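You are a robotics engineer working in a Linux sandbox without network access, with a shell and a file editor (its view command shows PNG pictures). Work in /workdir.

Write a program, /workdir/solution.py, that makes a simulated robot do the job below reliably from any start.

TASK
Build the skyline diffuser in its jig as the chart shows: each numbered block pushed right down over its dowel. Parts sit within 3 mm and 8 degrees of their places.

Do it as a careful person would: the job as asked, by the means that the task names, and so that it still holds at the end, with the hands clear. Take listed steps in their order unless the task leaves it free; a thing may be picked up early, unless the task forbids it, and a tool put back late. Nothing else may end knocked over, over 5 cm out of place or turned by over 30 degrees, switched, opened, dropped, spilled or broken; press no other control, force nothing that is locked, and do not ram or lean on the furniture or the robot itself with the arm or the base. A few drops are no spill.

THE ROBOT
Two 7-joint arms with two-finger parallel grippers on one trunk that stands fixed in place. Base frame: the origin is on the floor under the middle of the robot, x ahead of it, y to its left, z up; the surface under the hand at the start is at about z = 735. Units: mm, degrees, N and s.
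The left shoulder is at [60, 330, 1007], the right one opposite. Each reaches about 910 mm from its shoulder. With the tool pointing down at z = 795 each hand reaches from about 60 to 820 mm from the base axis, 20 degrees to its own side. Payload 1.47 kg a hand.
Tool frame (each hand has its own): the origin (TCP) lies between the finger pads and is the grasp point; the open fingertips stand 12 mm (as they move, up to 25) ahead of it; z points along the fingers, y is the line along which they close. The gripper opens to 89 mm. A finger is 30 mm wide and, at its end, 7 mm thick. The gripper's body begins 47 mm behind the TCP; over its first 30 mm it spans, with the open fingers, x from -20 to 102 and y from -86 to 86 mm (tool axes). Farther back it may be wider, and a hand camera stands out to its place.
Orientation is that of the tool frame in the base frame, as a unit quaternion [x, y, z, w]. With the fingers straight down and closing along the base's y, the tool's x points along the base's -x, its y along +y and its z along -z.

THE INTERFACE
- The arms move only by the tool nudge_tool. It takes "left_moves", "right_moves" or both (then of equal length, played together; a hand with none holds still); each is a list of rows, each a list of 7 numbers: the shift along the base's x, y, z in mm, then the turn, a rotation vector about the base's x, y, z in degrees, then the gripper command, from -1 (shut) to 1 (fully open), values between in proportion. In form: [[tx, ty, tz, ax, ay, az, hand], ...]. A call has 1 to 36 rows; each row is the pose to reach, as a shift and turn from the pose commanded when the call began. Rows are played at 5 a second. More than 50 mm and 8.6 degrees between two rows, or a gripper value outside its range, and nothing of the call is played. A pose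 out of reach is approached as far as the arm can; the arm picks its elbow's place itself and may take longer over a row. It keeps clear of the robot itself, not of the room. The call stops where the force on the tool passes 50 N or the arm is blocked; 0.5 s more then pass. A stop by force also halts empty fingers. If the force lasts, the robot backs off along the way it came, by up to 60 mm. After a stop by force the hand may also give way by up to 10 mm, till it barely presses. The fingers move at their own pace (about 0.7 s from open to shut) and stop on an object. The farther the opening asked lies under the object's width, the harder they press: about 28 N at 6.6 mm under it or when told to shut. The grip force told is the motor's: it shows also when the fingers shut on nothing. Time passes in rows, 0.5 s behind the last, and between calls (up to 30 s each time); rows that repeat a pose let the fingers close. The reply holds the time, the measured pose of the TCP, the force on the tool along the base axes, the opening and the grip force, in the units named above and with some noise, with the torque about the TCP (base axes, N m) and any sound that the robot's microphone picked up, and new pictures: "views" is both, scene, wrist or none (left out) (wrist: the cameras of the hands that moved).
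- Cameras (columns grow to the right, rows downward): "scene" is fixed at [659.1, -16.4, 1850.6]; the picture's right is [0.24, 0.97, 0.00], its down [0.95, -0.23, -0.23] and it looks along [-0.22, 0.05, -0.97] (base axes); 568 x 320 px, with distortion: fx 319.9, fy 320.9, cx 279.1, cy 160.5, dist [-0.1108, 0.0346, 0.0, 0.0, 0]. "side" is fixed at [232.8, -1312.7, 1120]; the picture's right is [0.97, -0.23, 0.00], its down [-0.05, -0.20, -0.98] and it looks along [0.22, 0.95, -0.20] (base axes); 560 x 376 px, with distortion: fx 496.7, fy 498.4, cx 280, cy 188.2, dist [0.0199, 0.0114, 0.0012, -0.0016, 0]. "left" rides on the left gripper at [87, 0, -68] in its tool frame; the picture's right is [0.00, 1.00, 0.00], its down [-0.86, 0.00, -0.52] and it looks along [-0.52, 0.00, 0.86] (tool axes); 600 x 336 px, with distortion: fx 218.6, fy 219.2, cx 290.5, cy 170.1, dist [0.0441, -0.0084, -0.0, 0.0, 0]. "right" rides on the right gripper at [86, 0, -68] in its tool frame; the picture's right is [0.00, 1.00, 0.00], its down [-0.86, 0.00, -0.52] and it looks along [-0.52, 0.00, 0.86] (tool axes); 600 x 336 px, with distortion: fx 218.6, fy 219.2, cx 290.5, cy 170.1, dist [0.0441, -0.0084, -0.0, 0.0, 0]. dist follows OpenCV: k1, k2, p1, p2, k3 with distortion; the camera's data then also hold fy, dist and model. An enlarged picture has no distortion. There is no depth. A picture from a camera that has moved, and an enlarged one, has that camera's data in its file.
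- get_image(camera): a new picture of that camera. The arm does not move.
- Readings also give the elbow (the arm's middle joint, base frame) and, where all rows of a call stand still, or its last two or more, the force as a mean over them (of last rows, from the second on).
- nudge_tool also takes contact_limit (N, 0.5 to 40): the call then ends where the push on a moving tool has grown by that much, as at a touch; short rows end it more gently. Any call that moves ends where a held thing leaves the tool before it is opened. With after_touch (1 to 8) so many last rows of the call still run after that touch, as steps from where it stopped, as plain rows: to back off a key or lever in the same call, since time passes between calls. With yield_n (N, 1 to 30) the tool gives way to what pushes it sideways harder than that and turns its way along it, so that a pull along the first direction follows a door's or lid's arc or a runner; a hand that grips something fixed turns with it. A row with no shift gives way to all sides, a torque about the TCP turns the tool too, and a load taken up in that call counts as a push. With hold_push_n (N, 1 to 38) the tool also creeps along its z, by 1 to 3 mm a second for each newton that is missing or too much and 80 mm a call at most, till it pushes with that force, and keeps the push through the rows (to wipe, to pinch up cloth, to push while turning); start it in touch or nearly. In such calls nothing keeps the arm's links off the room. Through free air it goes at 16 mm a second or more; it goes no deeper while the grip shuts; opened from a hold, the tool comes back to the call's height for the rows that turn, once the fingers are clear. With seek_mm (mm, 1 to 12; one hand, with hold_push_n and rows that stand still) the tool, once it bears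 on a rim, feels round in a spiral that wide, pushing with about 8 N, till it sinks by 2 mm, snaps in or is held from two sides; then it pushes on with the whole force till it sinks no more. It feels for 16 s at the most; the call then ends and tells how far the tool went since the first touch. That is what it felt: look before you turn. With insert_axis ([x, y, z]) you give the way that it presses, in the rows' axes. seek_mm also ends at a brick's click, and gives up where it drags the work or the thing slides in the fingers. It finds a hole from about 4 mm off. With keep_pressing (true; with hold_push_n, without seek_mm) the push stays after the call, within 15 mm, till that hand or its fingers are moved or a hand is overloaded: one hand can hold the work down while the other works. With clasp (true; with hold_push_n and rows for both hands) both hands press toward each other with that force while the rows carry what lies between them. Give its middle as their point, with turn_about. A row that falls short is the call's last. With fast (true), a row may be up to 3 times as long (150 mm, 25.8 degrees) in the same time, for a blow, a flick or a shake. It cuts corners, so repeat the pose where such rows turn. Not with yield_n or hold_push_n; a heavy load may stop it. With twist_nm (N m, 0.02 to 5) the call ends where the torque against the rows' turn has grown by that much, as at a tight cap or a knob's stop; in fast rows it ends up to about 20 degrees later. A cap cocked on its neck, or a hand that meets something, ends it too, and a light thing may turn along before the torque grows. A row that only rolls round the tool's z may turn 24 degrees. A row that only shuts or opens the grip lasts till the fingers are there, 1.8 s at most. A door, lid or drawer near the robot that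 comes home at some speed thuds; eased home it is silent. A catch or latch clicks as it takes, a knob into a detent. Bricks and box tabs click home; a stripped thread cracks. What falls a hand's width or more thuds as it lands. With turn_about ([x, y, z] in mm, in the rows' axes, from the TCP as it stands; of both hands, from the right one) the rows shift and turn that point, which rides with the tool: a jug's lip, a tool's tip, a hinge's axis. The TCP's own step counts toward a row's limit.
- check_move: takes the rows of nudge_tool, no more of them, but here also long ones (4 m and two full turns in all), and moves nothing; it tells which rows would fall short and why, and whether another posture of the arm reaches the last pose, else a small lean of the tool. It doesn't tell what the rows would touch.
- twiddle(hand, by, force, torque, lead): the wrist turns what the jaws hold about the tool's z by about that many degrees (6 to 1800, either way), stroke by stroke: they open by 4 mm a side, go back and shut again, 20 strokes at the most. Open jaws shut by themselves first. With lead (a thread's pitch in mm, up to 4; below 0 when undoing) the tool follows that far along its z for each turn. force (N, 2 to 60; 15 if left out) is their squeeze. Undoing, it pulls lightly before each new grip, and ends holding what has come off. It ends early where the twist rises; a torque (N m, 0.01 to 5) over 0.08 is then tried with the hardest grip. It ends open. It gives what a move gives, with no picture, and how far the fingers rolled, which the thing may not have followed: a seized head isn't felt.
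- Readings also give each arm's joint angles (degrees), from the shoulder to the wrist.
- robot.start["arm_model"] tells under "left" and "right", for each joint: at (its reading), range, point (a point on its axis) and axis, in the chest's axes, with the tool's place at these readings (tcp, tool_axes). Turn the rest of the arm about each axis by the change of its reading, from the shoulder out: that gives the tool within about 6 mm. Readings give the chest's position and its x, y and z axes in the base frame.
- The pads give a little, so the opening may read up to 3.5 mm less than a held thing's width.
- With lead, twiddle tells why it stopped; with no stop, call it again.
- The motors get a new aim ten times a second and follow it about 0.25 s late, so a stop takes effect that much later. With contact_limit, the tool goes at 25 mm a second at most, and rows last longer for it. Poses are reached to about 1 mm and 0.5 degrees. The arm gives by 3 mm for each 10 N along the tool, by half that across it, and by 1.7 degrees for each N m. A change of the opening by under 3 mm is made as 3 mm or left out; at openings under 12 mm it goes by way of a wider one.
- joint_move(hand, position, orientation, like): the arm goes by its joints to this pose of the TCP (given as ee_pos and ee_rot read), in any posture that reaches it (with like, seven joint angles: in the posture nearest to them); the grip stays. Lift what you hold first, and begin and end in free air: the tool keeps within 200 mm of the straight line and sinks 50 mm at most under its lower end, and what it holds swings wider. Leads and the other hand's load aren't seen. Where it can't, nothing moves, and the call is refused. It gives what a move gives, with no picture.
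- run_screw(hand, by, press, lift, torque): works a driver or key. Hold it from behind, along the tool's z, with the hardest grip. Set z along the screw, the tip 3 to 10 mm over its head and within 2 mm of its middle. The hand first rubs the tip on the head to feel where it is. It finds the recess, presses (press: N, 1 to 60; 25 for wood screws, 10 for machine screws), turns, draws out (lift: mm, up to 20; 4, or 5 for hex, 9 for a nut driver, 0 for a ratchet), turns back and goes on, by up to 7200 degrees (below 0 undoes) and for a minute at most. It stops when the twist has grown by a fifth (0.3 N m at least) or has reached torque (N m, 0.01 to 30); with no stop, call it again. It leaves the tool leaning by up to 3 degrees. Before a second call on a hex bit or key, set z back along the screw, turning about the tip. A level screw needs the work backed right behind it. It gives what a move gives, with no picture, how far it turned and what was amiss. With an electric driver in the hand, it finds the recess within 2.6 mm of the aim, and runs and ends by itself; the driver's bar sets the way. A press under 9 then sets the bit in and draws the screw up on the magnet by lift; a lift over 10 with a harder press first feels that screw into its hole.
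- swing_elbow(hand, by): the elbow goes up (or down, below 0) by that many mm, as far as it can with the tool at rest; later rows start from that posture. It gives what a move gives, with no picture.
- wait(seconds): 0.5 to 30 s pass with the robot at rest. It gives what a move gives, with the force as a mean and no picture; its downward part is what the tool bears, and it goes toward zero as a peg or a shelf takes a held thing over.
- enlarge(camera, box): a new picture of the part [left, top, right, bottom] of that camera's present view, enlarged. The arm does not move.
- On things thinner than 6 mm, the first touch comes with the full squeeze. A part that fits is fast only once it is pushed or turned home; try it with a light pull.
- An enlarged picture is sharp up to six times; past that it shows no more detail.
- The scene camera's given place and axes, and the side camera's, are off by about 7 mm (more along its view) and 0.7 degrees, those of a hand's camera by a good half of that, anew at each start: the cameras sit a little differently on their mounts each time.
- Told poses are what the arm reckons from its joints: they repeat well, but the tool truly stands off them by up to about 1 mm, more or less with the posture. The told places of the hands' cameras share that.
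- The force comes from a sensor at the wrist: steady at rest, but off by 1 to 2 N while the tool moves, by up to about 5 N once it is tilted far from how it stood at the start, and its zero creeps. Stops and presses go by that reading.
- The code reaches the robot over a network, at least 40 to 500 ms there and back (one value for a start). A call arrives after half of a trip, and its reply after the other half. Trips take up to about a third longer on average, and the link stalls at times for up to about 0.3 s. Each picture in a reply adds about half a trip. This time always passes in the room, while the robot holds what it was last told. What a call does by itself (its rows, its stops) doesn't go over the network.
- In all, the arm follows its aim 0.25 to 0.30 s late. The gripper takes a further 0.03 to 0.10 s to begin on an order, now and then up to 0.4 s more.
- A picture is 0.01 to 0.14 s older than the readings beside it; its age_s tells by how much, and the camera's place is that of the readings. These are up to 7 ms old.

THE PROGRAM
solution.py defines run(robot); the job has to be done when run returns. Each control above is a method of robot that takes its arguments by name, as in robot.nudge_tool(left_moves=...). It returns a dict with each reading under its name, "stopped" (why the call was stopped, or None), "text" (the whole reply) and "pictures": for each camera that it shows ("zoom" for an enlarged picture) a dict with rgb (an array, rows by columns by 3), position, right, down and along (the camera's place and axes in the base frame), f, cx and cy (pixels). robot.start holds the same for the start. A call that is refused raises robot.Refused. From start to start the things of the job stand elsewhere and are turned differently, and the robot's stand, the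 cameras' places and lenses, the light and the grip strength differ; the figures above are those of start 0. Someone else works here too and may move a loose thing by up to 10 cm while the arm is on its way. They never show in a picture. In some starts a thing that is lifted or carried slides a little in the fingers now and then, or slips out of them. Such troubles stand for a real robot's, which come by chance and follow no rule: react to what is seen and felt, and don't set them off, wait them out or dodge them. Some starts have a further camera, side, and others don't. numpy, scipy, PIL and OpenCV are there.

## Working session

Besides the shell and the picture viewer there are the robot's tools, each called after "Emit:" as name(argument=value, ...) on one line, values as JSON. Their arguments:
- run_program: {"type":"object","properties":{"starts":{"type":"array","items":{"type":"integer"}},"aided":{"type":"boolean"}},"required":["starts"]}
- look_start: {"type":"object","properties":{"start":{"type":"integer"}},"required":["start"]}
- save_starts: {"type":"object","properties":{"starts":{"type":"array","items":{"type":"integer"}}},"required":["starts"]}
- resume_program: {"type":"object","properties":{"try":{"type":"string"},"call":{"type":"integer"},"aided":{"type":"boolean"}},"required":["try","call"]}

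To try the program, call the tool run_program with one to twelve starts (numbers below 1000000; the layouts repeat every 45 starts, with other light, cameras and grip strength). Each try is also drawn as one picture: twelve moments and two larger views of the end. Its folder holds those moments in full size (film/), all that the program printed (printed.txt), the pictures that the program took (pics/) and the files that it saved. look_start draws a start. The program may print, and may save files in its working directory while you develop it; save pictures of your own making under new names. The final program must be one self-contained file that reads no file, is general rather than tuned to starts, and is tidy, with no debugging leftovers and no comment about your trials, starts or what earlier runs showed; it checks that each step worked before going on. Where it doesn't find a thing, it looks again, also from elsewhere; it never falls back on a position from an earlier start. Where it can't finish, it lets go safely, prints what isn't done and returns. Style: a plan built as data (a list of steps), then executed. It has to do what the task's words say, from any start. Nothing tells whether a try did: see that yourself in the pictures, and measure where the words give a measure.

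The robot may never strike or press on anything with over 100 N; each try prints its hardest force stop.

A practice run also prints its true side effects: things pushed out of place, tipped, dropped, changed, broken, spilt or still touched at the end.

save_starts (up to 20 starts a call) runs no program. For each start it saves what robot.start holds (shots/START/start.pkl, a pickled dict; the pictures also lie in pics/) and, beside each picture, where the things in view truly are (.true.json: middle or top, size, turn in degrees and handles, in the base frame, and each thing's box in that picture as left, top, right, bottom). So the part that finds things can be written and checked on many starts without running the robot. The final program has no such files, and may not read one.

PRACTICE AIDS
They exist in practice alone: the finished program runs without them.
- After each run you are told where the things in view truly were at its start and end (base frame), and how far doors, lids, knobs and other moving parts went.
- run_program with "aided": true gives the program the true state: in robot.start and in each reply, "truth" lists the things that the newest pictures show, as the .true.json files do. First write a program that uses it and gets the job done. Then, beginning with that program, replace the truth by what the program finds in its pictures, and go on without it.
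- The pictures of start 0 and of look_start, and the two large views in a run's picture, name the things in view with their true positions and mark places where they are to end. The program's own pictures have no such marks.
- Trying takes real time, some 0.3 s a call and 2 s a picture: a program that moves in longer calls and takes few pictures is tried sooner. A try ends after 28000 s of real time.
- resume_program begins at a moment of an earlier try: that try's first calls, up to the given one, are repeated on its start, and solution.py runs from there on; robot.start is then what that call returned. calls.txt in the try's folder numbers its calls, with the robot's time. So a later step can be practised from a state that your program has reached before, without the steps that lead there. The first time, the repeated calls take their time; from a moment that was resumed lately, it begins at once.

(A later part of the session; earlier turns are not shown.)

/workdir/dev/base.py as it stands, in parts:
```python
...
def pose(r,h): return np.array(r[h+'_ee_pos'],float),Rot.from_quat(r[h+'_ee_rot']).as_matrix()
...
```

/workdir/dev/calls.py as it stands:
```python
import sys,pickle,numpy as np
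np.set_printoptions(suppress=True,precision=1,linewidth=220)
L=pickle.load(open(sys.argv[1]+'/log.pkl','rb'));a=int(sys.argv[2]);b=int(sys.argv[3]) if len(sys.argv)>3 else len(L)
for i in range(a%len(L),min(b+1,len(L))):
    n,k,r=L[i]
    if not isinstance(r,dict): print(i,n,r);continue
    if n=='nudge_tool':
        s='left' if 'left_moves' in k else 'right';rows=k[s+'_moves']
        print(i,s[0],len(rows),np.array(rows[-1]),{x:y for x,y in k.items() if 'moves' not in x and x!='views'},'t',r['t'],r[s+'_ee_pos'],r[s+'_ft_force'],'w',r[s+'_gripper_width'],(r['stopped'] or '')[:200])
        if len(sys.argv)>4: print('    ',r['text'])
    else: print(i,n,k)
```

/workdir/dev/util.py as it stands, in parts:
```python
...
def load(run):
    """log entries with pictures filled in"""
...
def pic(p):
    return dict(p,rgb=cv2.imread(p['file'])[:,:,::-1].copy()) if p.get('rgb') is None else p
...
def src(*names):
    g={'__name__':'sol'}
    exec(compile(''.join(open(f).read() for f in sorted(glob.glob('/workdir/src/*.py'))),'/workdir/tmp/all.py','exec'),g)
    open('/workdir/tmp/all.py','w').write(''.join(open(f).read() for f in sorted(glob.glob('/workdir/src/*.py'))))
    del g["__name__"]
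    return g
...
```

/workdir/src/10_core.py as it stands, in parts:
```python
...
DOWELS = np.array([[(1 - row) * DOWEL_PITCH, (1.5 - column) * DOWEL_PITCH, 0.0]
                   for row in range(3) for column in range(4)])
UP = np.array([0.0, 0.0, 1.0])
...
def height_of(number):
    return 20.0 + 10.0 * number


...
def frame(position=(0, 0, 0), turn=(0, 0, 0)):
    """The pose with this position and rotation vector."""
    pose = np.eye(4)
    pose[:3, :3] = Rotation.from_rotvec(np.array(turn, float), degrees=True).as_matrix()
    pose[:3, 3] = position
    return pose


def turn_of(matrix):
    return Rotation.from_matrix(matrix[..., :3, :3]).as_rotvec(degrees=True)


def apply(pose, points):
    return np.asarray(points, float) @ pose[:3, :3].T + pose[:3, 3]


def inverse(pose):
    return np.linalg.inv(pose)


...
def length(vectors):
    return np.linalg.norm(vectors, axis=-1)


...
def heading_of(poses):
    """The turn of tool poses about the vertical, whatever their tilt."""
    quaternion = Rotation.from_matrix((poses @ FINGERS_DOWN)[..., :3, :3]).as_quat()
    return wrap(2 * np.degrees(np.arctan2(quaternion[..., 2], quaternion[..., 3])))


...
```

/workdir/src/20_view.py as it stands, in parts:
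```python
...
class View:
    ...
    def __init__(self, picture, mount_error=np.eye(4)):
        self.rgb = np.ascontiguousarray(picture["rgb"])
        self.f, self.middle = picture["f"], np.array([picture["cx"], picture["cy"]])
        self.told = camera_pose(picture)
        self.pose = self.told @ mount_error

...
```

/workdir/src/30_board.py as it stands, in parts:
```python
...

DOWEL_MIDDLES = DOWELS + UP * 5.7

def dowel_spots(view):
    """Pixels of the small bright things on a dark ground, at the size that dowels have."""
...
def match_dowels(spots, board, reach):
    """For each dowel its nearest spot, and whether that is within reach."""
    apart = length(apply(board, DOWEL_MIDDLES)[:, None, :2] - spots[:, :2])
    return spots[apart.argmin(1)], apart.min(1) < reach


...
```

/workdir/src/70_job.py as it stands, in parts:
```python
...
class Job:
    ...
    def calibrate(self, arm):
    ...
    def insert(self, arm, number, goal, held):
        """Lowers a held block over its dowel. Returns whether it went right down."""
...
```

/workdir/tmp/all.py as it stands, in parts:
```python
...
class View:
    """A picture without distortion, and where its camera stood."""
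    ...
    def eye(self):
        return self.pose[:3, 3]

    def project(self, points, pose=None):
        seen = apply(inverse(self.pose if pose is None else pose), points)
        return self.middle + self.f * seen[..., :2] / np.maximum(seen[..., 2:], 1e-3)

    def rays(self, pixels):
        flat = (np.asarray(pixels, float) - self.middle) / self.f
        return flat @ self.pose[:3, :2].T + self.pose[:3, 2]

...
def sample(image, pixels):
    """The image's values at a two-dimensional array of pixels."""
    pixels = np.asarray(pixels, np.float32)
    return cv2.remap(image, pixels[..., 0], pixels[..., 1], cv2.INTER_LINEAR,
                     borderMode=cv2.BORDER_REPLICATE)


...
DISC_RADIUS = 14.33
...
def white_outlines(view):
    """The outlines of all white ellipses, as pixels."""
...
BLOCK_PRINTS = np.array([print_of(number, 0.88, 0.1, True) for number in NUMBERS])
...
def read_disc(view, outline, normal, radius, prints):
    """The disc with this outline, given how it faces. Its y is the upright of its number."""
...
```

Emit:
run_program(starts=[1,2], aided=true)

```text
start 1: the program ran to its end; ended at 381 s after 212 calls; force stops 0; side effects: none; picture: runs/012_start1/film.png
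truly, at the start (base frame, mm): birch diffuser block middle [372.0, 197.0, 790.0], turned -72.0 degrees; birch diffuser block middle [467.0, 87.0, 750.0], turned -68.0 degrees; walnut diffuser block middle [336.0, -21.0, 785.0], turned 108.0 degrees; cherry diffuser block middle [482.0, -254.0, 755.0], turned 1.0 degrees; oak diffuser block middle [581.0, -253.0, 780.0], turned 179.0 degrees; oak diffuser block middle [333.0, -471.0, 760.0], turned -28.0 degrees; oak diffuser block middle [379.0, 278.0, 800.0], turned 31.0 degrees; walnut diffuser block middle [532.0, 149.0, 805.0], turned 83.0 degrees; cherry diffuser block middle [559.0, 29.0, 795.0], turned 12.0 degrees; birch diffuser block middle [522.0, -315.0, 770.0], turned -175.0 degrees; walnut diffuser block middle [587.0, -356.0, 765.0], turned 167.0 degrees; cherry diffuser block middle [519.0, -415.0, 775.0], turned 43.0 degrees; diffuser board middle [505.0, -120.0, 747.0], turned -90.0 degrees; leaflet middle [791.0, 120.0, 868.0], turned 90.0 degrees
truly, at the end (base frame, mm): birch diffuser block middle [558.0, -57.0, 802.0], turned -89.0 degrees; birch diffuser block middle [475.0, -57.0, 762.0], turned -90.0 degrees; walnut diffuser block middle [475.0, -183.0, 797.0], turned 90.0 degrees; cherry diffuser block middle [516.0, -99.0, 767.0], turned 90.0 degrees; oak diffuser block middle [558.0, -183.0, 792.0], turned -180.0 degrees; oak diffuser block middle [516.0, -58.0, 772.0], turned 0.0 degrees; oak diffuser block middle [516.0, -183.0, 812.0], turned 90.0 degrees; walnut diffuser block middle [474.0, -141.0, 817.0], turned 90.0 degrees; cherry diffuser block middle [516.0, -140.0, 807.0], turned 0.0 degrees; birch diffuser block middle [474.0, -99.0, 782.0], turned -179.0 degrees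; walnut diffuser block middle [558.0, -141.0, 777.0], turned -180.0 degrees; cherry diffuser block middle [558.0, -100.0, 787.0], turned 90.0 degrees
 row 14
  2 is off by [ 0.4 -0.1 -0.1] [ 0.   0.  -0.2]
move 3 right tilt 0 cost 27
  3: first [-1.8 -1.   0.2] [-0.  -0.6  0. ] now [-1.8 -1.   0.2] [ 0.  -0.6  0. ] width 40.0
  insert 3: rise -0.5 off [ 0.5 -0.4] force [-0.5  0.1  0.5] row 16
  3 is off by [-0.3 -0.2 -0.2] [ 0.   0.  -0.7]
move 4 right tilt 15 cost 3
  4: first [-1.2 -1.2 -0.2] [-0.  -0.3  0. ] now [-1.3 -1.2 -0.2] [-0.  -0.4 -0. ] width 40.0
  insert 4: rise 8.6 off [-0.3  0.4] force [-1.1 -0.2 -1.1] row 15
  again: rise -0.1 off [-0.6  0.2] force [-1.5 -0.4  0.8]
  4 is off by [-0.9  0.1 -0.2] [0.  0.  0.1]
move 5 right tilt 0 cost 1
  5: first [-2.6 -1.1 -0. ] [-0.  -0.4 -0. ] now [-2.6 -1.1 -0. ] [-0.  -0.4 -0. ] width 40.0
  insert 5: rise -0.5 off [ 0.9 -0.3] force [ 0.1 -0.2  0.7] row 18
  5 is off by [ 0.8  0.4 -0.2] [0.  0.  0.7]
move 6 right tilt 0 cost 2
  6: first [-2.3 -1.1  0.1] [-0.  -0.3 -0. ] now [-2.2 -1.   0.1] [-0.  -0.3  0. ] width 40.0
  insert 6: rise -0.2 off [-0.6  0.3] force [-1.1  0.5  0.3] row 20
  6 is off by [-1.1  0.  -0.2] [0.  0.  0.1]
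move 7 right tilt 0 cost 1
  7: first [-2.1 -1.1  0.1] [-0.  -0.3 -0. ] now [-2.1 -1.1  0.1] [ 0.  -0.3  0. ] width 40.0
  insert 7: rise -0.1 off [-0.9  1.1] force [-1.1  0.6  0.7] row 20
  7 is off by [-1.6  0.8 -0.2] [0.  0.  0.6]
move 8 right tilt 0 cost 2
  8: first [-1.8 -1.  -0. ] [ 0.  -0.3  0. ] now [-2. -1.  0.] [ 0.  -0.4 -0. ] width 40.0
  insert 8: rise -0.2 off [0.2 1. ] force [-0.7  0.7  0.5] row 11
  8 is off by [-0.1  1.4 -0.2] [0.  0.  0.4]
move 9 right tilt 0 cost 2
  9: first [-2.4 -1.1  0.2] [ 0.  -0.3 -0. ] now [-2.4 -1.1  0.2] [-0.  -0.3  0. ] width 40.0
  insert 9: rise -0.4 off [-0.4  0.2] force [-0.9  0.   0.5] row 24
  9 is off by [-0.8  0.3 -0.2] [ 0.   0.  -0.7]
move 10 right tilt 0 cost 2
  10: first [-2.7 -1.2  0.2] [-0.  -0.5  0. ] now [-2.7 -1.2  0.2] [-0.  -0.5  0. ] width 40.0
  insert 10: rise -0.1 off [ 1.3 -0.1] force [-0.4  0.   0.6] row 28
  10 is off by [ 1.3  0.3 -0.2] [0.  0.  0.1]
move 11 right tilt 15 cost 12
  11: first [-2.1 -1.1 -0.1] [-0.  -0.5  0. ] now [-2.2 -1.1 -0.1] [ 0.  -0.5 -0. ] width 40.0
  insert 11: rise 0.0 off [0.2 1.4] force [-0.7  0.3  0.2] row 32
  11 is off by [-0.5  0.7 -0.2] [0.  0.  0.1]
move 12 left tilt 0 cost 2
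    off 1.4 0.2
  12: first [-1.9 -0.7 -1. ] [ 0.   0.1 -0. ] now [-2.2 -0.7 -0.9] [-0.  0. -0.] width 40.0
  insert 12: rise -0.5 off [-0.1  0.1] force [-0.6  1.1  7.1] None
  12 is off by [-0.1  0.5 -0.1] [ 0.   0.  -0.5]
cpu 20 s, calls 213

start 2: the program ran to its end; ended at 299 s after 136 calls; force stops 0; side effects: none; picture: runs/012_start2/film.png
truly, at the start (base frame, mm): birch diffuser block middle [670.0, 458.0, 790.0], turned 3.0 degrees; birch diffuser block middle [676.0, 258.0, 750.0], turned 130.0 degrees; walnut diffuser block middle [557.0, 147.0, 785.0], turned -113.0 degrees; cherry diffuser block middle [592.0, -147.0, 755.0], turned 23.0 degrees; oak diffuser block middle [613.0, -238.0, 780.0], turned -30.0 degrees; oak diffuser block middle [614.0, -327.0, 760.0], turned 20.0 degrees; oak diffuser block middle [737.0, 406.0, 800.0], turned 168.0 degrees; walnut diffuser block middle [778.0, 300.0, 805.0], turned -32.0 degrees; cherry diffuser block middle [751.0, 215.0, 795.0], turned -178.0 degrees; birch diffuser block middle [744.0, -112.0, 770.0], turned 166.0 degrees; walnut diffuser block middle [758.0, -229.0, 765.0], turned 168.0 degrees; cherry diffuser block middle [759.0, -307.0, 775.0], turned -120.0 degrees; diffuser board middle [705.0, 30.0, 747.0], turned -90.0 degrees
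truly, at the end (base frame, mm): birch diffuser block middle [670.0, 458.0, 790.0], turned 3.0 degrees; birch diffuser block middle [674.0, 92.0, 762.0], turned 90.0 degrees; walnut diffuser block middle [557.0, 147.0, 785.0], turned -113.0 degrees; cherry diffuser block middle [716.0, 50.0, 767.0], turned 90.0 degrees; oak diffuser block middle [613.0, -238.0, 780.0], turned -30.0 degrees; oak diffuser block middle [716.0, 93.0, 772.0], turned 90.0 degrees; oak diffuser block middle [737.0, 406.0, 800.0], turned 168.0 degrees; walnut diffuser block middle [778.0, 300.0, 805.0], turned -32.0 degrees; cherry diffuser block middle [751.0, 215.0, 795.0], turned -178.0 degrees; birch diffuser block middle [674.0, 51.0, 782.0], turned 180.0 degrees; walnut diffuser block middle [757.0, 9.0, 777.0], turned -180.0 degrees; cherry diffuser block middle [684.0, -298.0, 755.0], turned -91.0 degrees; diffuser chart middle [929.0, -240.0, 868.0], turned -87.0 degrees; diffuser board middle [706.0, 30.0, 747.0], turned -90.0 degrees; spike pack middle [740.0, -605.0, 746.0], turned -86.0 degrees; binding post pack middle [640.0, -605.0, 746.0], turned -86.0 degrees
 [715.3  28.7 747.3] [ 0.  0. -0.] mount [-2.9 -0.5  0.6] [-0.05  0.71 -0.13]
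right board [715.4  30.8 747.4] [0.   0.   0.03] mount [-1.4 -7.4 -2. ] [-0.11  0.41  0.09]
chart: [9, 6, 4, 7, 3, 2, 10, 11, 1, 5, 12, 8]
move 1 left tilt 30 cost 32
  1: first [-0.3 -1.   0. ] [-0.   0.5  0. ] now [-0.3 -1.  -0. ] [-0.   0.6 -0. ] width 40.0
  insert 1: rise 3.9 off [1.  0.2] force [-1.1  2.1  1.1] row 11
  again: rise 3.8 off [1.6 0. ] force [-1.5  2.1  1.8]
  seek: rise 3.6 off [-0.7 -0.9] force [4.5 0.5 6. ]
    off 5.8 0.4
    off 1.6 0.3
  insert 1: rise 3.7 off [-0.4 -0.1] force [-1.1  2.2  2. ] row 11
  again: rise 3.4 off [ 0.7 -0.7] force [-1.1  2.   1.8]
  seek: rise 3.1 off [-0.6 -0.9] force [0.1 3.8 8.3]
    off 6.2 0.4
  insert 1: rise 3.2 off [-0.7 -0.5] force [-0.5  2.   1.6] row 10
  again: rise 3.3 off [ 0.2 -0.7] force [-1.5  2.3  2. ]
  seek: rise 3.1 off [-0.5 -1. ] force [2.2 3.9 7.9]
    off 6.5 0.3
  insert 1: rise 15.3 off [-3.3 -1.5] force [-0.4  1.5  1.5] row 8 
  again: rise 3.0 off [ 0.6 -0.8] force [-1.   2.3  1.8]
  seek: rise 2.8 off [-1.  -0.2] force [6.6 0.4 5.8]
    off 8.4 0.7
  1 is off by [-1.  -0.7 -0.3] [ 0.   0.  -0.6]
move 2 left tilt 30 cost 15
  2: first [-0.3 -1.1 -0.7] [0.  0.2 0. ] now [-0.3 -1.  -0.7] [ 0.   0.3 -0. ] width 40.0
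  insert 2: rise -0.7 off [ 0.2 -0.3] force [-4.   0.3  5.7] None
  2 is off by [-0.6 -0.2 -0.3] [ 0.   0.  -0.3]
move 3 right tilt 45 cost 50
  3: first [ 0.2 -0.8 -0.2] [-0.  -1.3 -0. ] now [ 0.5 -0.8 -0.2] [ 0.  -1.1  0. ] width 40.0
  insert 3: rise 8.2 off [ 0.4 -0.2] force [-0.6  0.6  0. ] row 15
  again: rise -0.6 off [ 0.4 -0. ] force [-2.8 -2.2  8.4]
    off 1.4 0.4
  3 is off by [-0.7 -0.7 -0.4] [ 0.   0.  -0.4]
move 4 right tilt 45 cost 10
move 4 right tilt 30 cost 13
  4: first [ 0.9 -1.1 -0.1] [-0.  -0.2 -0. ] now [ 0.9 -1.1 -0.1] [-0.  -0.2  0. ] width 40.0
  insert 4: rise -0.5 off [-0.  0.] force [-2.2 -2.1  6.4] None
  4 is off by [-0.   0.2 -0.4] [0. 0. 0.]
move 5 right tilt 45 cost 10
  5: first [ 0.4 -1.1  0.2] [-0.  -0.5  0. ] now [ 0.7 -1.1  0.3] [-0.  0.  0.] width 40.0
  insert 5: rise -0.3 off [ 0.5 -0.1] force [-1.6 -3.7  8. ] None
  5 is off by [ 0.7  0.3 -0.4] [ 0.  0. -0.]
move 6 right tilt 45 cost 40
Stopped: stopped in row 6 (right hand): the held thing left the tool; the commanded pose is now the measured one. Not done: seat block 6, seat block 7, seat block 8, seat block 9, seat block 10, seat block 11, seat block 12, take the hands away
cpu 14 s, calls 137
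```

View /workdir/runs/012_start2/film.png

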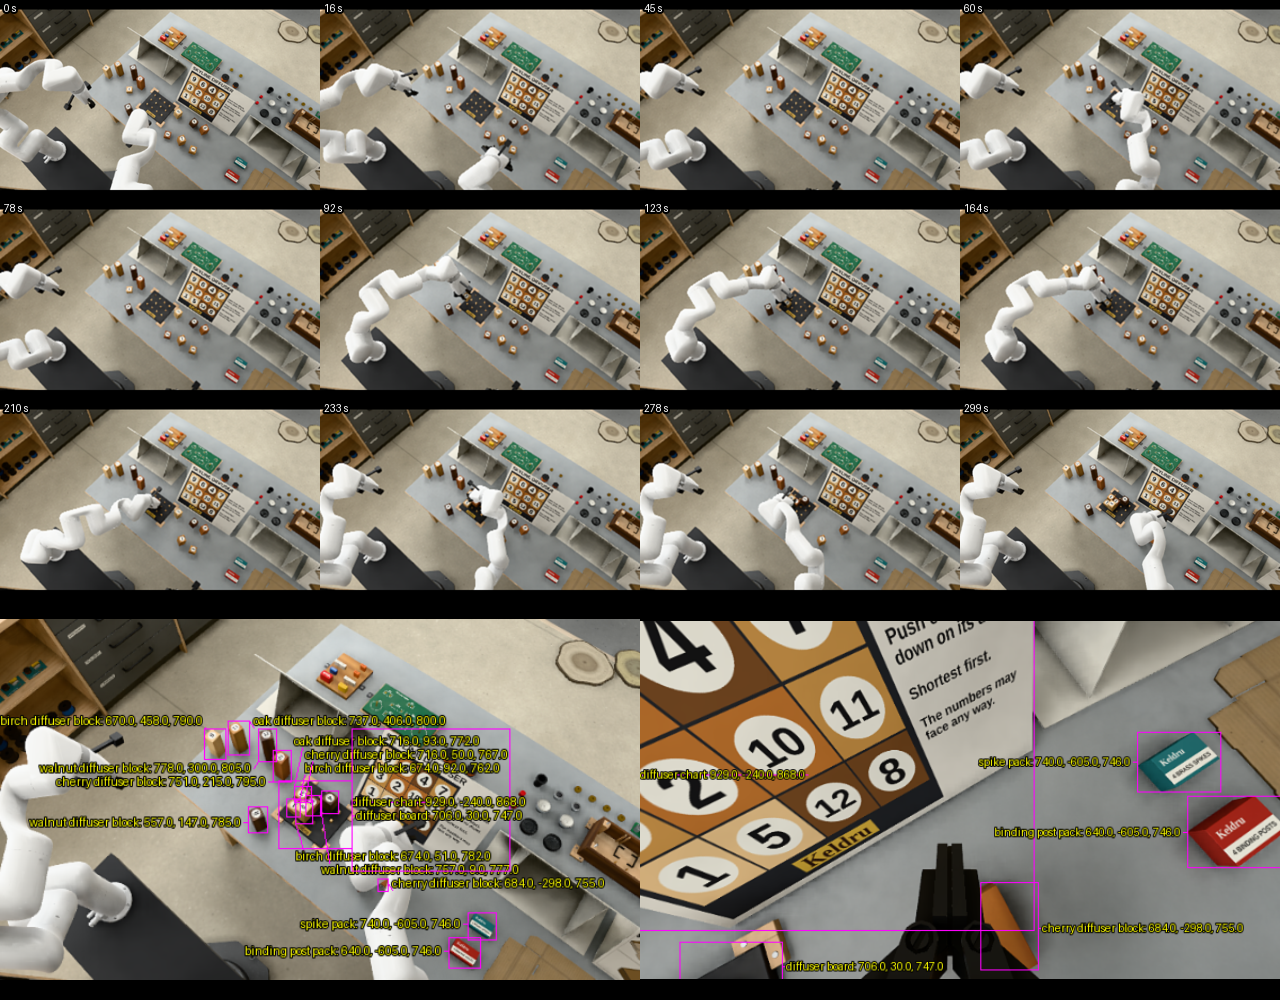

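```bash
cd /workdir; head -3 runs/012_start1/printed.txt; python3 dev/calls.py runs/012_start2 -8 | cut -c1-250; cat > tmp/t9.py <<'E'
import sys;sys.path.insert(0,'dev')
from util import *
globals().update(src())
np.set_printoptions(suppress=True,precision=1,linewidth=200)
for run in sys.argv[1:]:
    L=load(run);acc={'left':[],'right':[]};last=None
    for i,(n,k,r) in enumerate(L):
        if n=='nudge_tool': last=r
        if n=='enlarge' and last and abs(last[k['camera']+'_gripper_width']-40)<1:
            s=k['camera'];P=frame(last[s+'_ee_pos']);P[:3,:3]=Rotation.from_quat(last[s+'_ee_rot']).as_matrix()
            for t in r['truth']:
                if 'diffuser block' in t['name'] and 'size' in t:
                    h=t['size'][2];top=np.add(t['centre'],UP*h/2);e=apply(inverse(P),top)
                    if length(e)<35:
                        tilt=np.degrees(np.arcsin(P[2,0]));hz=frame((0,0,0),UP*heading_of(P))
                        q=apply(P,(0,0,12));d=(top-q)@hz[:3,:3];acc[s].append(d)
    for s in acc:
        if acc[s]: print(run,s,len(acc[s]),np.mean(acc[s],0).round(2),np.array(acc[s])[:,:2].T)
E
python3 tmp/t9.py runs/012_start1 runs/012_start2
```

```text
left board [ 515.9 -119.6  747.1] [ 0.    0.   -0.05] mount [ 0.6 -0.7 -1.3] [ 0.61 -0.04  0.12]
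right board [ 516.1 -119.   747.2] [0.  0.  0.2] mount [-1.3 -2.6 -3.4] [-0.19  0.7   0.17]
chart: [9, 6, 4, 7, 3, 2, 10, 11, 1, 5, 12, 8]
129 r 11 [  88.  -355.6   22.7   -0.1   -0.1  -30.5    0.3] {} t 291.0 [752.4, -303.9, 909.0] [1.2, -0.6, 0.1] w 58.0 
130 enlarge {'camera': 'right', 'box': [0, 0, 600, 336]}
131 enlarge {'camera': 'right', 'box': [246, 188, 332, 274]}
132 r 9 [ -0.    0.7 -80.2  -0.    0.    0.6   0.3] {} t 294.0 [752.4, -303.4, 827.9] [1.1, -0.5, 0.2] w 58.0 
133 enlarge {'camera': 'right', 'box': [239, 184, 341, 286]}
134 r 2 [ 0.  0.  0. -0. -0.  0. -1.] {} t 296.3 [752.4, -303.3, 828.2] [1.1, -0.5, 0.4] w 40.0 
135 enlarge {'camera': 'right', 'box': [239, 185, 341, 286]}
136 r 18 [ -3.5 355.1  96.4   0.    0.1  30.   -1. ] {} t 298.4 [751.6, -278.2, 925.9] [0.8, 0.4, 0.0] w 0.0 stopped in row 6 (right hand): the held thing left the tool; the commanded pose is now the measured one
runs/012_start1 left 4 [ 0.7 -0.2 13.1] [[ 1.1  1.  -0.   0.6]
 [ 0.4 -0.7 -0.8  0.2]]
runs/012_start1 right 20 [-1.7 -0.2 16. ] [[-0.6 -0.3 -2.1 -1.8 -1.6 -1.5 -2.2 -2.4 -2.3 -2.  -2.  -2.6 -1.6 -1.2 -1.7 -1.5 -1.7 -1.5 -2.1 -1.9]
 [ 0.1 -0.4 -0.1 -0.  -0.5  0.  -0.2  0.2 -0.6 -0.5 -0.2  0.2  0.  -0.   0.1 -0.2 -0.2 -0.6 -0.6 -0.5]]
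runs/012_start2 left 4 [-0.4 -0.2  1.2] [[-0.5 -0.1 -0.5 -0.4]
 [-0.3 -0.5 -0.1  0.1]]
runs/012_start2 right 7 [-0.4 -0.3  6.3] [[-0.6 -1.3  0.1 -0.  -0.   0.2 -0.9]
 [-0.2 -0.9 -0.4 -0.3  0.4 -0.5  0.1]]
```

```bash
cd /workdir; cat > tmp/t10.py <<'E'
import sys;sys.path.insert(0,'dev')
from util import *
globals().update(src())
np.set_printoptions(suppress=True,precision=2,linewidth=200)
for run in sys.argv[1:]:
  L=load(run);S={'left':[],'right':[]};DW={'left':[],'right':[]};B=None
  for i,(n,k,r) in enumerate(L):
    if n!='enlarge':continue
    v=View(pic(r['pictures']['zoom']));T={round((t['size'][2]-20)/10):t for t in r['truth'] if 'diffuser block' in t['name'] and 'size' in t}
    for t in r['truth']:
        if t['name']=='diffuser board' and B is None: B=frame(np.add(t['centre'],(10,0,0)))
    for o in white_outlines(v):
        d=read_disc(v,o,UP,DISC_RADIUS,BLOCK_PRINTS)
        if d.match>.85 and d.number in T:
            top=np.add(T[d.number]['centre'],UP*height_of(d.number)/2)
            S[k['camera']].append((v,top,v.project(d.pose[:3,3]),length(d.pose[:3,3]-v.eye),i))
    if i<26 and k['box'][2]-k['box'][0]<590 and B is not None:
        DW[k['camera']].append(v)
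  for s,X in S.items():
    def res(x,full=False):
        M=frame(x[:3],x[3:6]);out=[]
        for v,top,px,dist,i in X:
            q=apply(inverse(v.told@M),top);ray=np.r_[(px-v.middle)/v.f/(1+x[6]),1]
            out.append(np.r_[q[:2]-ray[:2]*q[2],(length(q)-dist*(1+x[7]))*(.3 if dist<200 else .05)])
        return np.array(out) if full else np.ravel(out)
    f=least_squares(lambda x:np.r_[res(x),x[6]*1e4],np.zeros(8),loss='soft_l1',f_scale=.5);f2=least_squares(res,np.zeros(8),loss='soft_l1',f_scale=.5)
    c=calibrate(DW[s],B)
    print(run,s,len(X),'truth-fit',f.x[:6],'radius %.2f'%(DISC_RADIUS*(1+f.x[7])),'rms',res(f.x,1).std(0),'| free f',f2.x[:6],'%.4f'%f2.x[6])
    print('      dowels  ',c[0][:3,3],turn_of(c[0]),(c[1]-B)[:3,3])
    M=frame(f.x[:3],f.x[3:6])
    for v in DW[s]:
        v.pose=v.told@M;sp=dowel_spots(v);near,ok=match_dowels(sp,B,6);e=(near-apply(B,DOWEL_MIDDLES))[ok]
        print('        dowel err',e.mean(0)[:2],'scale %.4f'%((e[:,:2]*DOWELS[ok,:2]).sum()/(DOWELS[ok,:2]**2).sum()),'eye',(v.eye-B[:3,3]).round(),'cam x',v.pose[:2,0])
E
python3 tmp/t10.py runs/012_start1 runs/012_start2
```

```text
runs/012_start1 left 29 truth-fit [ 1.95 -2.08  0.71  0.21 -0.15  0.05] radius 14.17 rms [0.61 0.25 0.2 ] | free f [ 1.74 -2.16 -0.12  0.2  -0.08  0.04] 0.0045
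      dowels   [ 0.65 -0.75 -1.29] [ 0.61 -0.04  0.12] [0.89 0.43 0.06]
        dowel err [0.24 0.88] scale -0.0084 eye [-110.    3.  303.] cam x [-0.7  -0.71]
        dowel err [ 0.27 -0.1 ] scale -0.0085 eye [ 22. 116. 282.] cam x [ 0.27 -0.96]
        dowel err [-0.37  0.98] scale -0.0048 eye [-22. -16. 304.] cam x [-1.    0.07]
        dowel err [-0.26  0.49] scale -0.0063 eye [  1.   4. 272.] cam x [-0.57 -0.82]
runs/012_start1 right 114 truth-fit [ 0.37 -0.63 -1.   -0.09  0.43  0.35] radius 14.10 rms [0.38 0.3  0.22] | free f [ 0.37 -0.64 -1.04 -0.09  0.43  0.35] 0.0002
      dowels   [-1.29 -2.63 -3.38] [-0.19  0.7   0.18] [1.11 1.03 0.13]
        dowel err [0.07 0.31] scale -0.0084 eye [-108.    0.  304.] cam x [ 0.41 -0.91]
        dowel err [-0.32  1.11] scale -0.0125 eye [  22. -111.  284.] cam x [-0.58 -0.81]
        dowel err [ 0.16 -0.08] scale -0.0090 eye [-18.  22. 304.] cam x [ 0.96 -0.27]
        dowel err [-0.23  0.12] scale -0.0079 eye [  2.   1. 275.] cam x [ 0.25 -0.97]
runs/012_start2 left 24 truth-fit [-1.72 -0.41  2.91 -0.22  0.33 -0.13] radius 14.18 rms [0.42 0.47 0.36] | free f [-1.88 -0.41  2.1  -0.21  0.38 -0.13] 0.0040
      dowels   [-2.91 -0.49  0.59] [-0.05  0.71 -0.13] [ 0.26 -1.34  0.27]
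        dowel err [ 0.68 -0.29] scale -0.0069 eye [-113.    6.  301.] cam x [-0.41 -0.91]
        dowel err [-1.37 -0.36] scale -0.0168 eye [ 14. 117. 280.] cam x [ 0.58 -0.81]
        dowel err [ 0.12 -0.28] scale -0.0057 eye [-23. -14. 300.] cam x [-0.96 -0.27]
        dowel err [-0.47 -0.23] scale -0.0052 eye [ -4.   7. 269.] cam x [-0.25 -0.97]
runs/012_start2 right 60 truth-fit [ 0.04 -5.99  0.13 -0.02  0.13  0.14] radius 14.22 rms [0.34 0.3  0.34] | free f [ 0.07 -6.06 -0.29 -0.04  0.13  0.14] 0.0017
      dowels   [-1.47 -7.46 -1.76] [-0.11  0.41  0.09] [0.37 0.84 0.11]
        dowel err [-0.1   0.36] scale -0.0077 eye [-105.    2.  304.] cam x [ 0.48 -0.88]
        dowel err [-0.88  1.2 ] scale -0.0031 eye [  25. -115.  281.] cam x [-0.53 -0.85]
        dowel err [-0.44  0.11] scale -0.0071 eye [-19.  24. 303.] cam x [ 0.98 -0.2 ]
        dowel err [-0.53  0.28] scale -0.0064 eye [  5.   1. 272.] cam x [ 0.32 -0.95]
```

```bash
cd /workdir; cat > tmp/t11.py <<'E'
import sys;sys.path.insert(0,'dev')
from util import *
globals().update(src())
np.set_printoptions(suppress=True,precision=4,linewidth=200)
L=load(sys.argv[1]);c=0
for i in range(1,len(L)-1):
    if L[i][0]=='enlarge' and L[i+1][0]=='enlarge' and L[i][1]['box']==[0,0,600,336]:
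        pa,pb=(pic(L[j][2]['pictures']['zoom']) for j in (i,i+1));a,b=View(pa),View(pb)
        s=4;H,W=b.rgb.shape[:2]
        px=np.dstack(np.meshgrid(np.arange(W),np.arange(H))).astype(float)
        pred=sample(a.rgb,a.project(b.eye+b.rays(px)*100))
        A=cv2.GaussianBlur(pred[...,2].astype(np.float32),(0,0),2);B=cv2.GaussianBlur(b.rgb[...,2].astype(np.float32),(0,0),3.5)
        w=np.eye(2,3,dtype=np.float32);cc,w=cv2.findTransformECC(A,B,w,cv2.MOTION_AFFINE,(3,100,1e-6),None,1)
        m=np.array([W/2,H/2]);print(i,L[i+1][1]['box'],'f',a.f,b.f,a.middle,b.middle,a.rgb.shape[:2],b.rgb.shape[:2],'scale',w[0,0],w[1,1],'shift(base px)',(w[:,:2]@m+w[:,2]-m)*a.f/b.f,'axis',turn_of(inverse(a.told)@b.told))
        c+=1
        if c>5:break
E
python3 tmp/t11.py runs/012_start1
```

```text
37 [242, 136, 332, 219] f 221.3 878.4 [295.8 167.9] [313.9 136.3] (332, 600) (332, 600) scale 0.99881613 0.9904288 shift(base px) [ 0.3073 -0.0361] axis [-0.0032 -0.0307  0.0562]
55 [245, 186, 336, 277] f 221.3 808.7 [295.8 167.9] [299.9 -58.6] (332, 600) (332, 600) scale 0.9989767 0.9955848 shift(base px) [0.0234 0.4005] axis [-0.0062 -0.0114 -0.0189]
70 [240, 108, 340, 193] f 221.3 858.4 [295.8 167.9] [301.8 242.1] (332, 600) (332, 600) scale 0.99731904 0.9929804 shift(base px) [0.3447 0.36  ] axis [-0.0009 -0.0067  0.0252]
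84 [238, 140, 335, 229] f 221.3 819.7 [295.8 167.9] [314.7 112.2] (332, 600) (332, 600) scale 1.0006416 0.9894887 shift(base px) [0.4528 0.1434] axis [-0.0203  0.0114 -0.0162]
99 [238, 122, 347, 210] f 221.3 828.7 [295.8 167.9] [292.3 181.3] (332, 600) (332, 600) scale 0.9983926 0.99889976 shift(base px) [0.0157 0.2474] axis [ 0.0021  0.0221 -0.0316]
113 [233, 125, 341, 211] f 221.3 847.2 [295.8 167.9] [313.4 173.9] (332, 600) (332, 600) scale 0.99939007 0.9970374 shift(base px) [0.4108 0.3514] axis [-0.0023 -0.0196  0.0394]
```

```bash
cd /workdir; python3 - <<'E'
s=open('src/20_view.py').read()
s=s.replace('''np.array([picture["cx"], picture["cy"]])
''','''np.array([picture["cx"], picture["cy"]]) - 0.5
''')
open('src/20_view.py','w').write(s)
E
python3 tmp/t10.py runs/012_start1 runs/012_start2 | cut -c1-150; sed -i 's/UP \* 5.7/UP * 3.6/' src/30_board.py;  python3 tmp/t10.py runs/012_start1 runs/012_start2 | grep -v "dowel err" | cut -c1-100
```

```text
runs/012_start1 left 29 truth-fit [ 1.96 -1.93  0.64  0.34 -0.23  0.03] radius 14.17 rms [0.59 0.28 0.2 ] | free f [ 1.77 -2.02 -0.14  0.32 -0.17  0.0
      dowels   [ 0.37 -0.86 -1.23] [ 0.68 -0.03  0.2 ] [0.81 0.25 0.07]
        dowel err [0.44 0.86] scale -0.0071 eye [-110.    3.  303.] cam x [-0.7  -0.71]
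        dowel err [0.44 0.04] scale -0.0091 eye [ 22. 116. 282.] cam x [ 0.27 -0.96]
        dowel err [-0.28  0.75] scale -0.0049 eye [-22. -16. 304.] cam x [-1.    0.07]
        dowel err [-0.18  0.45] scale -0.0058 eye [  1.   4. 272.] cam x [-0.57 -0.82]
runs/012_start1 right 114 truth-fit [ 0.39 -0.43 -1.04  0.06  0.35  0.36] radius 14.11 rms [0.33 0.29 0.23] | free f [ 0.41 -0.46 -1.18  0.05  0.34  0
      dowels   [-1.54 -3.1  -3.3 ] [-0.22  0.68  0.22] [1.11 0.99 0.12]
        dowel err [0.26 0.49] scale -0.0082 eye [-108.    0.  304.] cam x [ 0.41 -0.91]
        dowel err [-0.16  1.03] scale -0.0125 eye [  22. -111.  284.] cam x [-0.58 -0.81]
        dowel err [0.14 0.15] scale -0.0091 eye [-18.  22. 304.] cam x [ 0.96 -0.27]
        dowel err [-0.09  0.21] scale -0.0076 eye [  2.   0. 275.] cam x [ 0.25 -0.97]
runs/012_start2 left 24 truth-fit [-1.76 -0.31  2.79 -0.1   0.27 -0.16] radius 14.18 rms [0.41 0.44 0.35] | free f [-1.86 -0.32  2.25 -0.1   0.3  -0.1
      dowels   [-3.1  -0.82  0.65] [-0.05  0.69 -0.1 ] [ 0.26 -1.42  0.27]
        dowel err [ 0.89 -0.3 ] scale -0.0057 eye [-113.    6.  301.] cam x [-0.41 -0.91]
        dowel err [-1.25 -0.28] scale -0.0176 eye [ 14. 117. 280.] cam x [ 0.58 -0.81]
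        dowel err [ 0.21 -0.41] scale -0.0050 eye [-23. -14. 300.] cam x [-0.96 -0.27]
        dowel err [-0.35 -0.26] scale -0.0046 eye [ -4.   7. 269.] cam x [-0.24 -0.97]
runs/012_start2 right 60 truth-fit [ 0.01 -5.82  0.22  0.11  0.04  0.15] radius 14.21 rms [0.34 0.27 0.35] | free f [ 0.08 -5.95 -0.59  0.09  0.02  0.
      dowels   [-1.43 -7.83 -1.74] [-0.12  0.33  0.07] [0.36 0.86 0.11]
        dowel err [-0.01  0.64] scale -0.0077 eye [-105.    2.  304.] cam x [ 0.48 -0.88]
        dowel err [-0.72  1.22] scale -0.0032 eye [  25. -114.  281.] cam x [-0.53 -0.85]
        dowel err [-0.61  0.42] scale -0.0080 eye [-19.  24. 303.] cam x [ 0.98 -0.2 ]
        dowel err [-0.45  0.45] scale -0.0060 eye [  5.   1. 272.] cam x [ 0.32 -0.95]
runs/012_start1 left 29 truth-fit [ 1.96 -1.93  0.64  0.34 -0.23  0.03] radius 14.17 rms [0.59 0.28 
      dowels   [ 0.38 -0.92  0.72] [ 0.66 -0.01  0.09] [0.65 0.2  0.17]
runs/012_start1 right 114 truth-fit [ 0.39 -0.43 -1.04  0.06  0.35  0.36] radius 14.11 rms [0.33 0.2
      dowels   [-1.8  -3.12 -1.27] [-0.21  0.69  0.21] [0.95 1.28 0.22]
runs/012_start2 left 24 truth-fit [-1.76 -0.31  2.79 -0.1   0.27 -0.16] radius 14.18 rms [0.41 0.44 
      dowels   [-2.8  -1.25  2.65] [-0.12  0.66 -0.16] [ 0.14 -1.63  0.38]
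runs/012_start2 right 60 truth-fit [ 0.01 -5.82  0.22  0.11  0.04  0.15] radius 14.21 rms [0.34 0.27
      dowels   [-1.68 -7.93  0.24] [-0.12  0.35  0.12] [0.21 1.11 0.23]
```

```bash
cd /workdir; python3 dev/calls.py runs/012_start2 34 50 | cut -c1-200; ls runs/012_start2/film; python3 - <<'E'
import pickle,numpy as np
L=pickle.load(open('runs/012_start2/log.pkl','rb'))
for i in (43,44,45,46,47): 
    if L[i][0]=='nudge_tool': print(i,L[i][2]['left_ee_rot'],L[i][2]['left_torque'],L[i][2].get('left_mean force'),L[i][2]['left_elbow'],L[i][2]['left_joint angles'],L[i][2]['text'].split('\n')[-1][:100])
E
python3 - <<'E'
import cv2,glob,numpy as np
f=sorted(glob.glob('/workdir/runs/012_start2/film/*'))
im=cv2.imread(f[6]);print(im.shape)
cv2.imwrite('/workdir/tmp/a.png',cv2.resize(im[40:260,120:460],None,fx=3,fy=3,interpolation=cv2.INTER_CUBIC))
E
```

```text
34 enlarge {'camera': 'left', 'box': [0, 0, 600, 336]}
35 l 8 [  87.2  -48.7 -187.9    0.5    0.9  -50.3    0.3] {} t 83.3 [673.9, 261.9, 858.2] [-1.3, 1.1, 0.7] w 58.0 
36 enlarge {'camera': 'left', 'box': [0, 0, 600, 336]}
37 enlarge {'camera': 'left', 'box': [249, 165, 333, 248]}
38 l 8 [ -1.9   0.6 -79.8   0.1  -0.   -0.3   0.3] {} t 86.2 [671.7, 262.5, 778.9] [-1.6, 1.2, 0.6] w 58.0 
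39 enlarge {'camera': 'left', 'box': [241, 181, 340, 279]}
40 l 2 [ 0.  0.  0. -0. -0.  0. -1.] {} t 88.1 [671.8, 262.4, 779.2] [-1.7, 1.1, 0.4] w 40.0 
41 enlarge {'camera': 'left', 'box': [241, 182, 340, 279]}
42 l 12 [   1.5 -164.6  112.7    0.1   -0.   -39.5   -1. ] {} t 91.6 [673.5, 97.8, 892.1] [-0.9, 1.8, 0.8] w 40.0 
43 enlarge {'camera': 'left', 'box': [241, 182, 340, 279]}
44 l 5 [ -0.1  -0.  -78.2  -0.    0.   -0.1  -1. ] {} t 93.7 [673.1, 97.6, 813.6] [-0.9, 1.8, 1.0] w 40.0 
45 l 11 [  0.    0.  -28.   -0.   -0.    0.1  -1. ] {'contact_limit': 10} t 96.6 [674.3, 98.1, 795.3] [-1.1, 2.1, 1.1] w 40.0 stopped in row 11 (left hand): the force on the tool changed by as much as
46 l 5 [ -1.   -0.3 -11.8   0.3   0.1   0.3  -1. ] {'contact_limit': 15} t 98.3 [674.8, 98.0, 795.2] [-1.5, 2.1, 1.8] w 40.0 stopped in row 5 (left hand): the force on the tool changed by as much as w
47 l 3 [ 0.  0.  0.  0. -0. -0. -1.] {'hold_push_n': 15, 'seek_mm': 5, 'insert_axis': [0, 0, -1]} t 115.7 [672.2, 97.1, 795.0] [4.5, 0.5, 6.0] w 40.0 
48 l 2 [ 0.  0.  8. -0.  0. -0. -1.] {} t 116.8 [671.6, 97.9, 797.3] [7.9, -0.7, -2.2] w 40.0 
49 l 2 [ 0.6 -0.8  5.7  0.   0.3 -0.2 -1. ] {} t 117.9 [671.6, 98.0, 801.8] [5.8, 0.8, -2.4] w 40.0 
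50 l 11 [  1.7  -0.2 -16.3   0.4   0.5   0.1  -1. ] {'contact_limit': 10} t 120.9 [672.9, 97.7, 795.2] [-1.1, 2.2, 2.0] w 40.0 stopped in row 11 (left hand): the force on the tool changed by as much a
00_0s.png
01_16s.png
02_45s.png
03_60s.png
04_78s.png
05_92s.png
06_123s.png
07_164s.png
08_210s.png
09_233s.png
10_278s.png
11_299s.png
44 [-0.682, 0.685, -0.181, -0.182] [-0.15, -0.12, 0.06] None [285.0, 252.1, 1185.0] [21.8, 43.3, -12.2, 85.1, 47.3, 55.4, -105.9] chest axes: [[1.0, 0.0, 0.0], [0.0, 1.0, 0.0], [0.0, 0.0, 1.0]]
45 [-0.681, 0.685, -0.184, -0.184] [-0.19, -0.15, 0.08] None [291.9, 251.9, 1177.0] [20.9, 45.2, -11.0, 84.9, 48.1, 53.8, -107.4] stopped in row 11 (left hand): the force on the tool changed by as much as was asked; the commanded 
46 [-0.681, 0.685, -0.185, -0.184] [-0.16, -0.16, 0.09] None [291.9, 252.9, 1177.0] [20.6, 45.3, -10.7, 84.8, 48.0, 53.8, -107.4] stopped in row 5 (left hand): the force on the tool changed by as much as was asked; the commanded p
47 [-0.681, 0.684, -0.189, -0.181] [-0.21, -0.27, 0.1] [-0.88, 2.04, 8.64] [291.1, 257.9, 1181.0] [19.2, 44.2, -8.3, 86.4, 46.9, 51.7, -107.4] chest axes: [[1.0, 0.0, 0.0], [0.0, 1.0, 0.0], [0.0, 0.0, 1.0]]
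(400, 640, 3)
```

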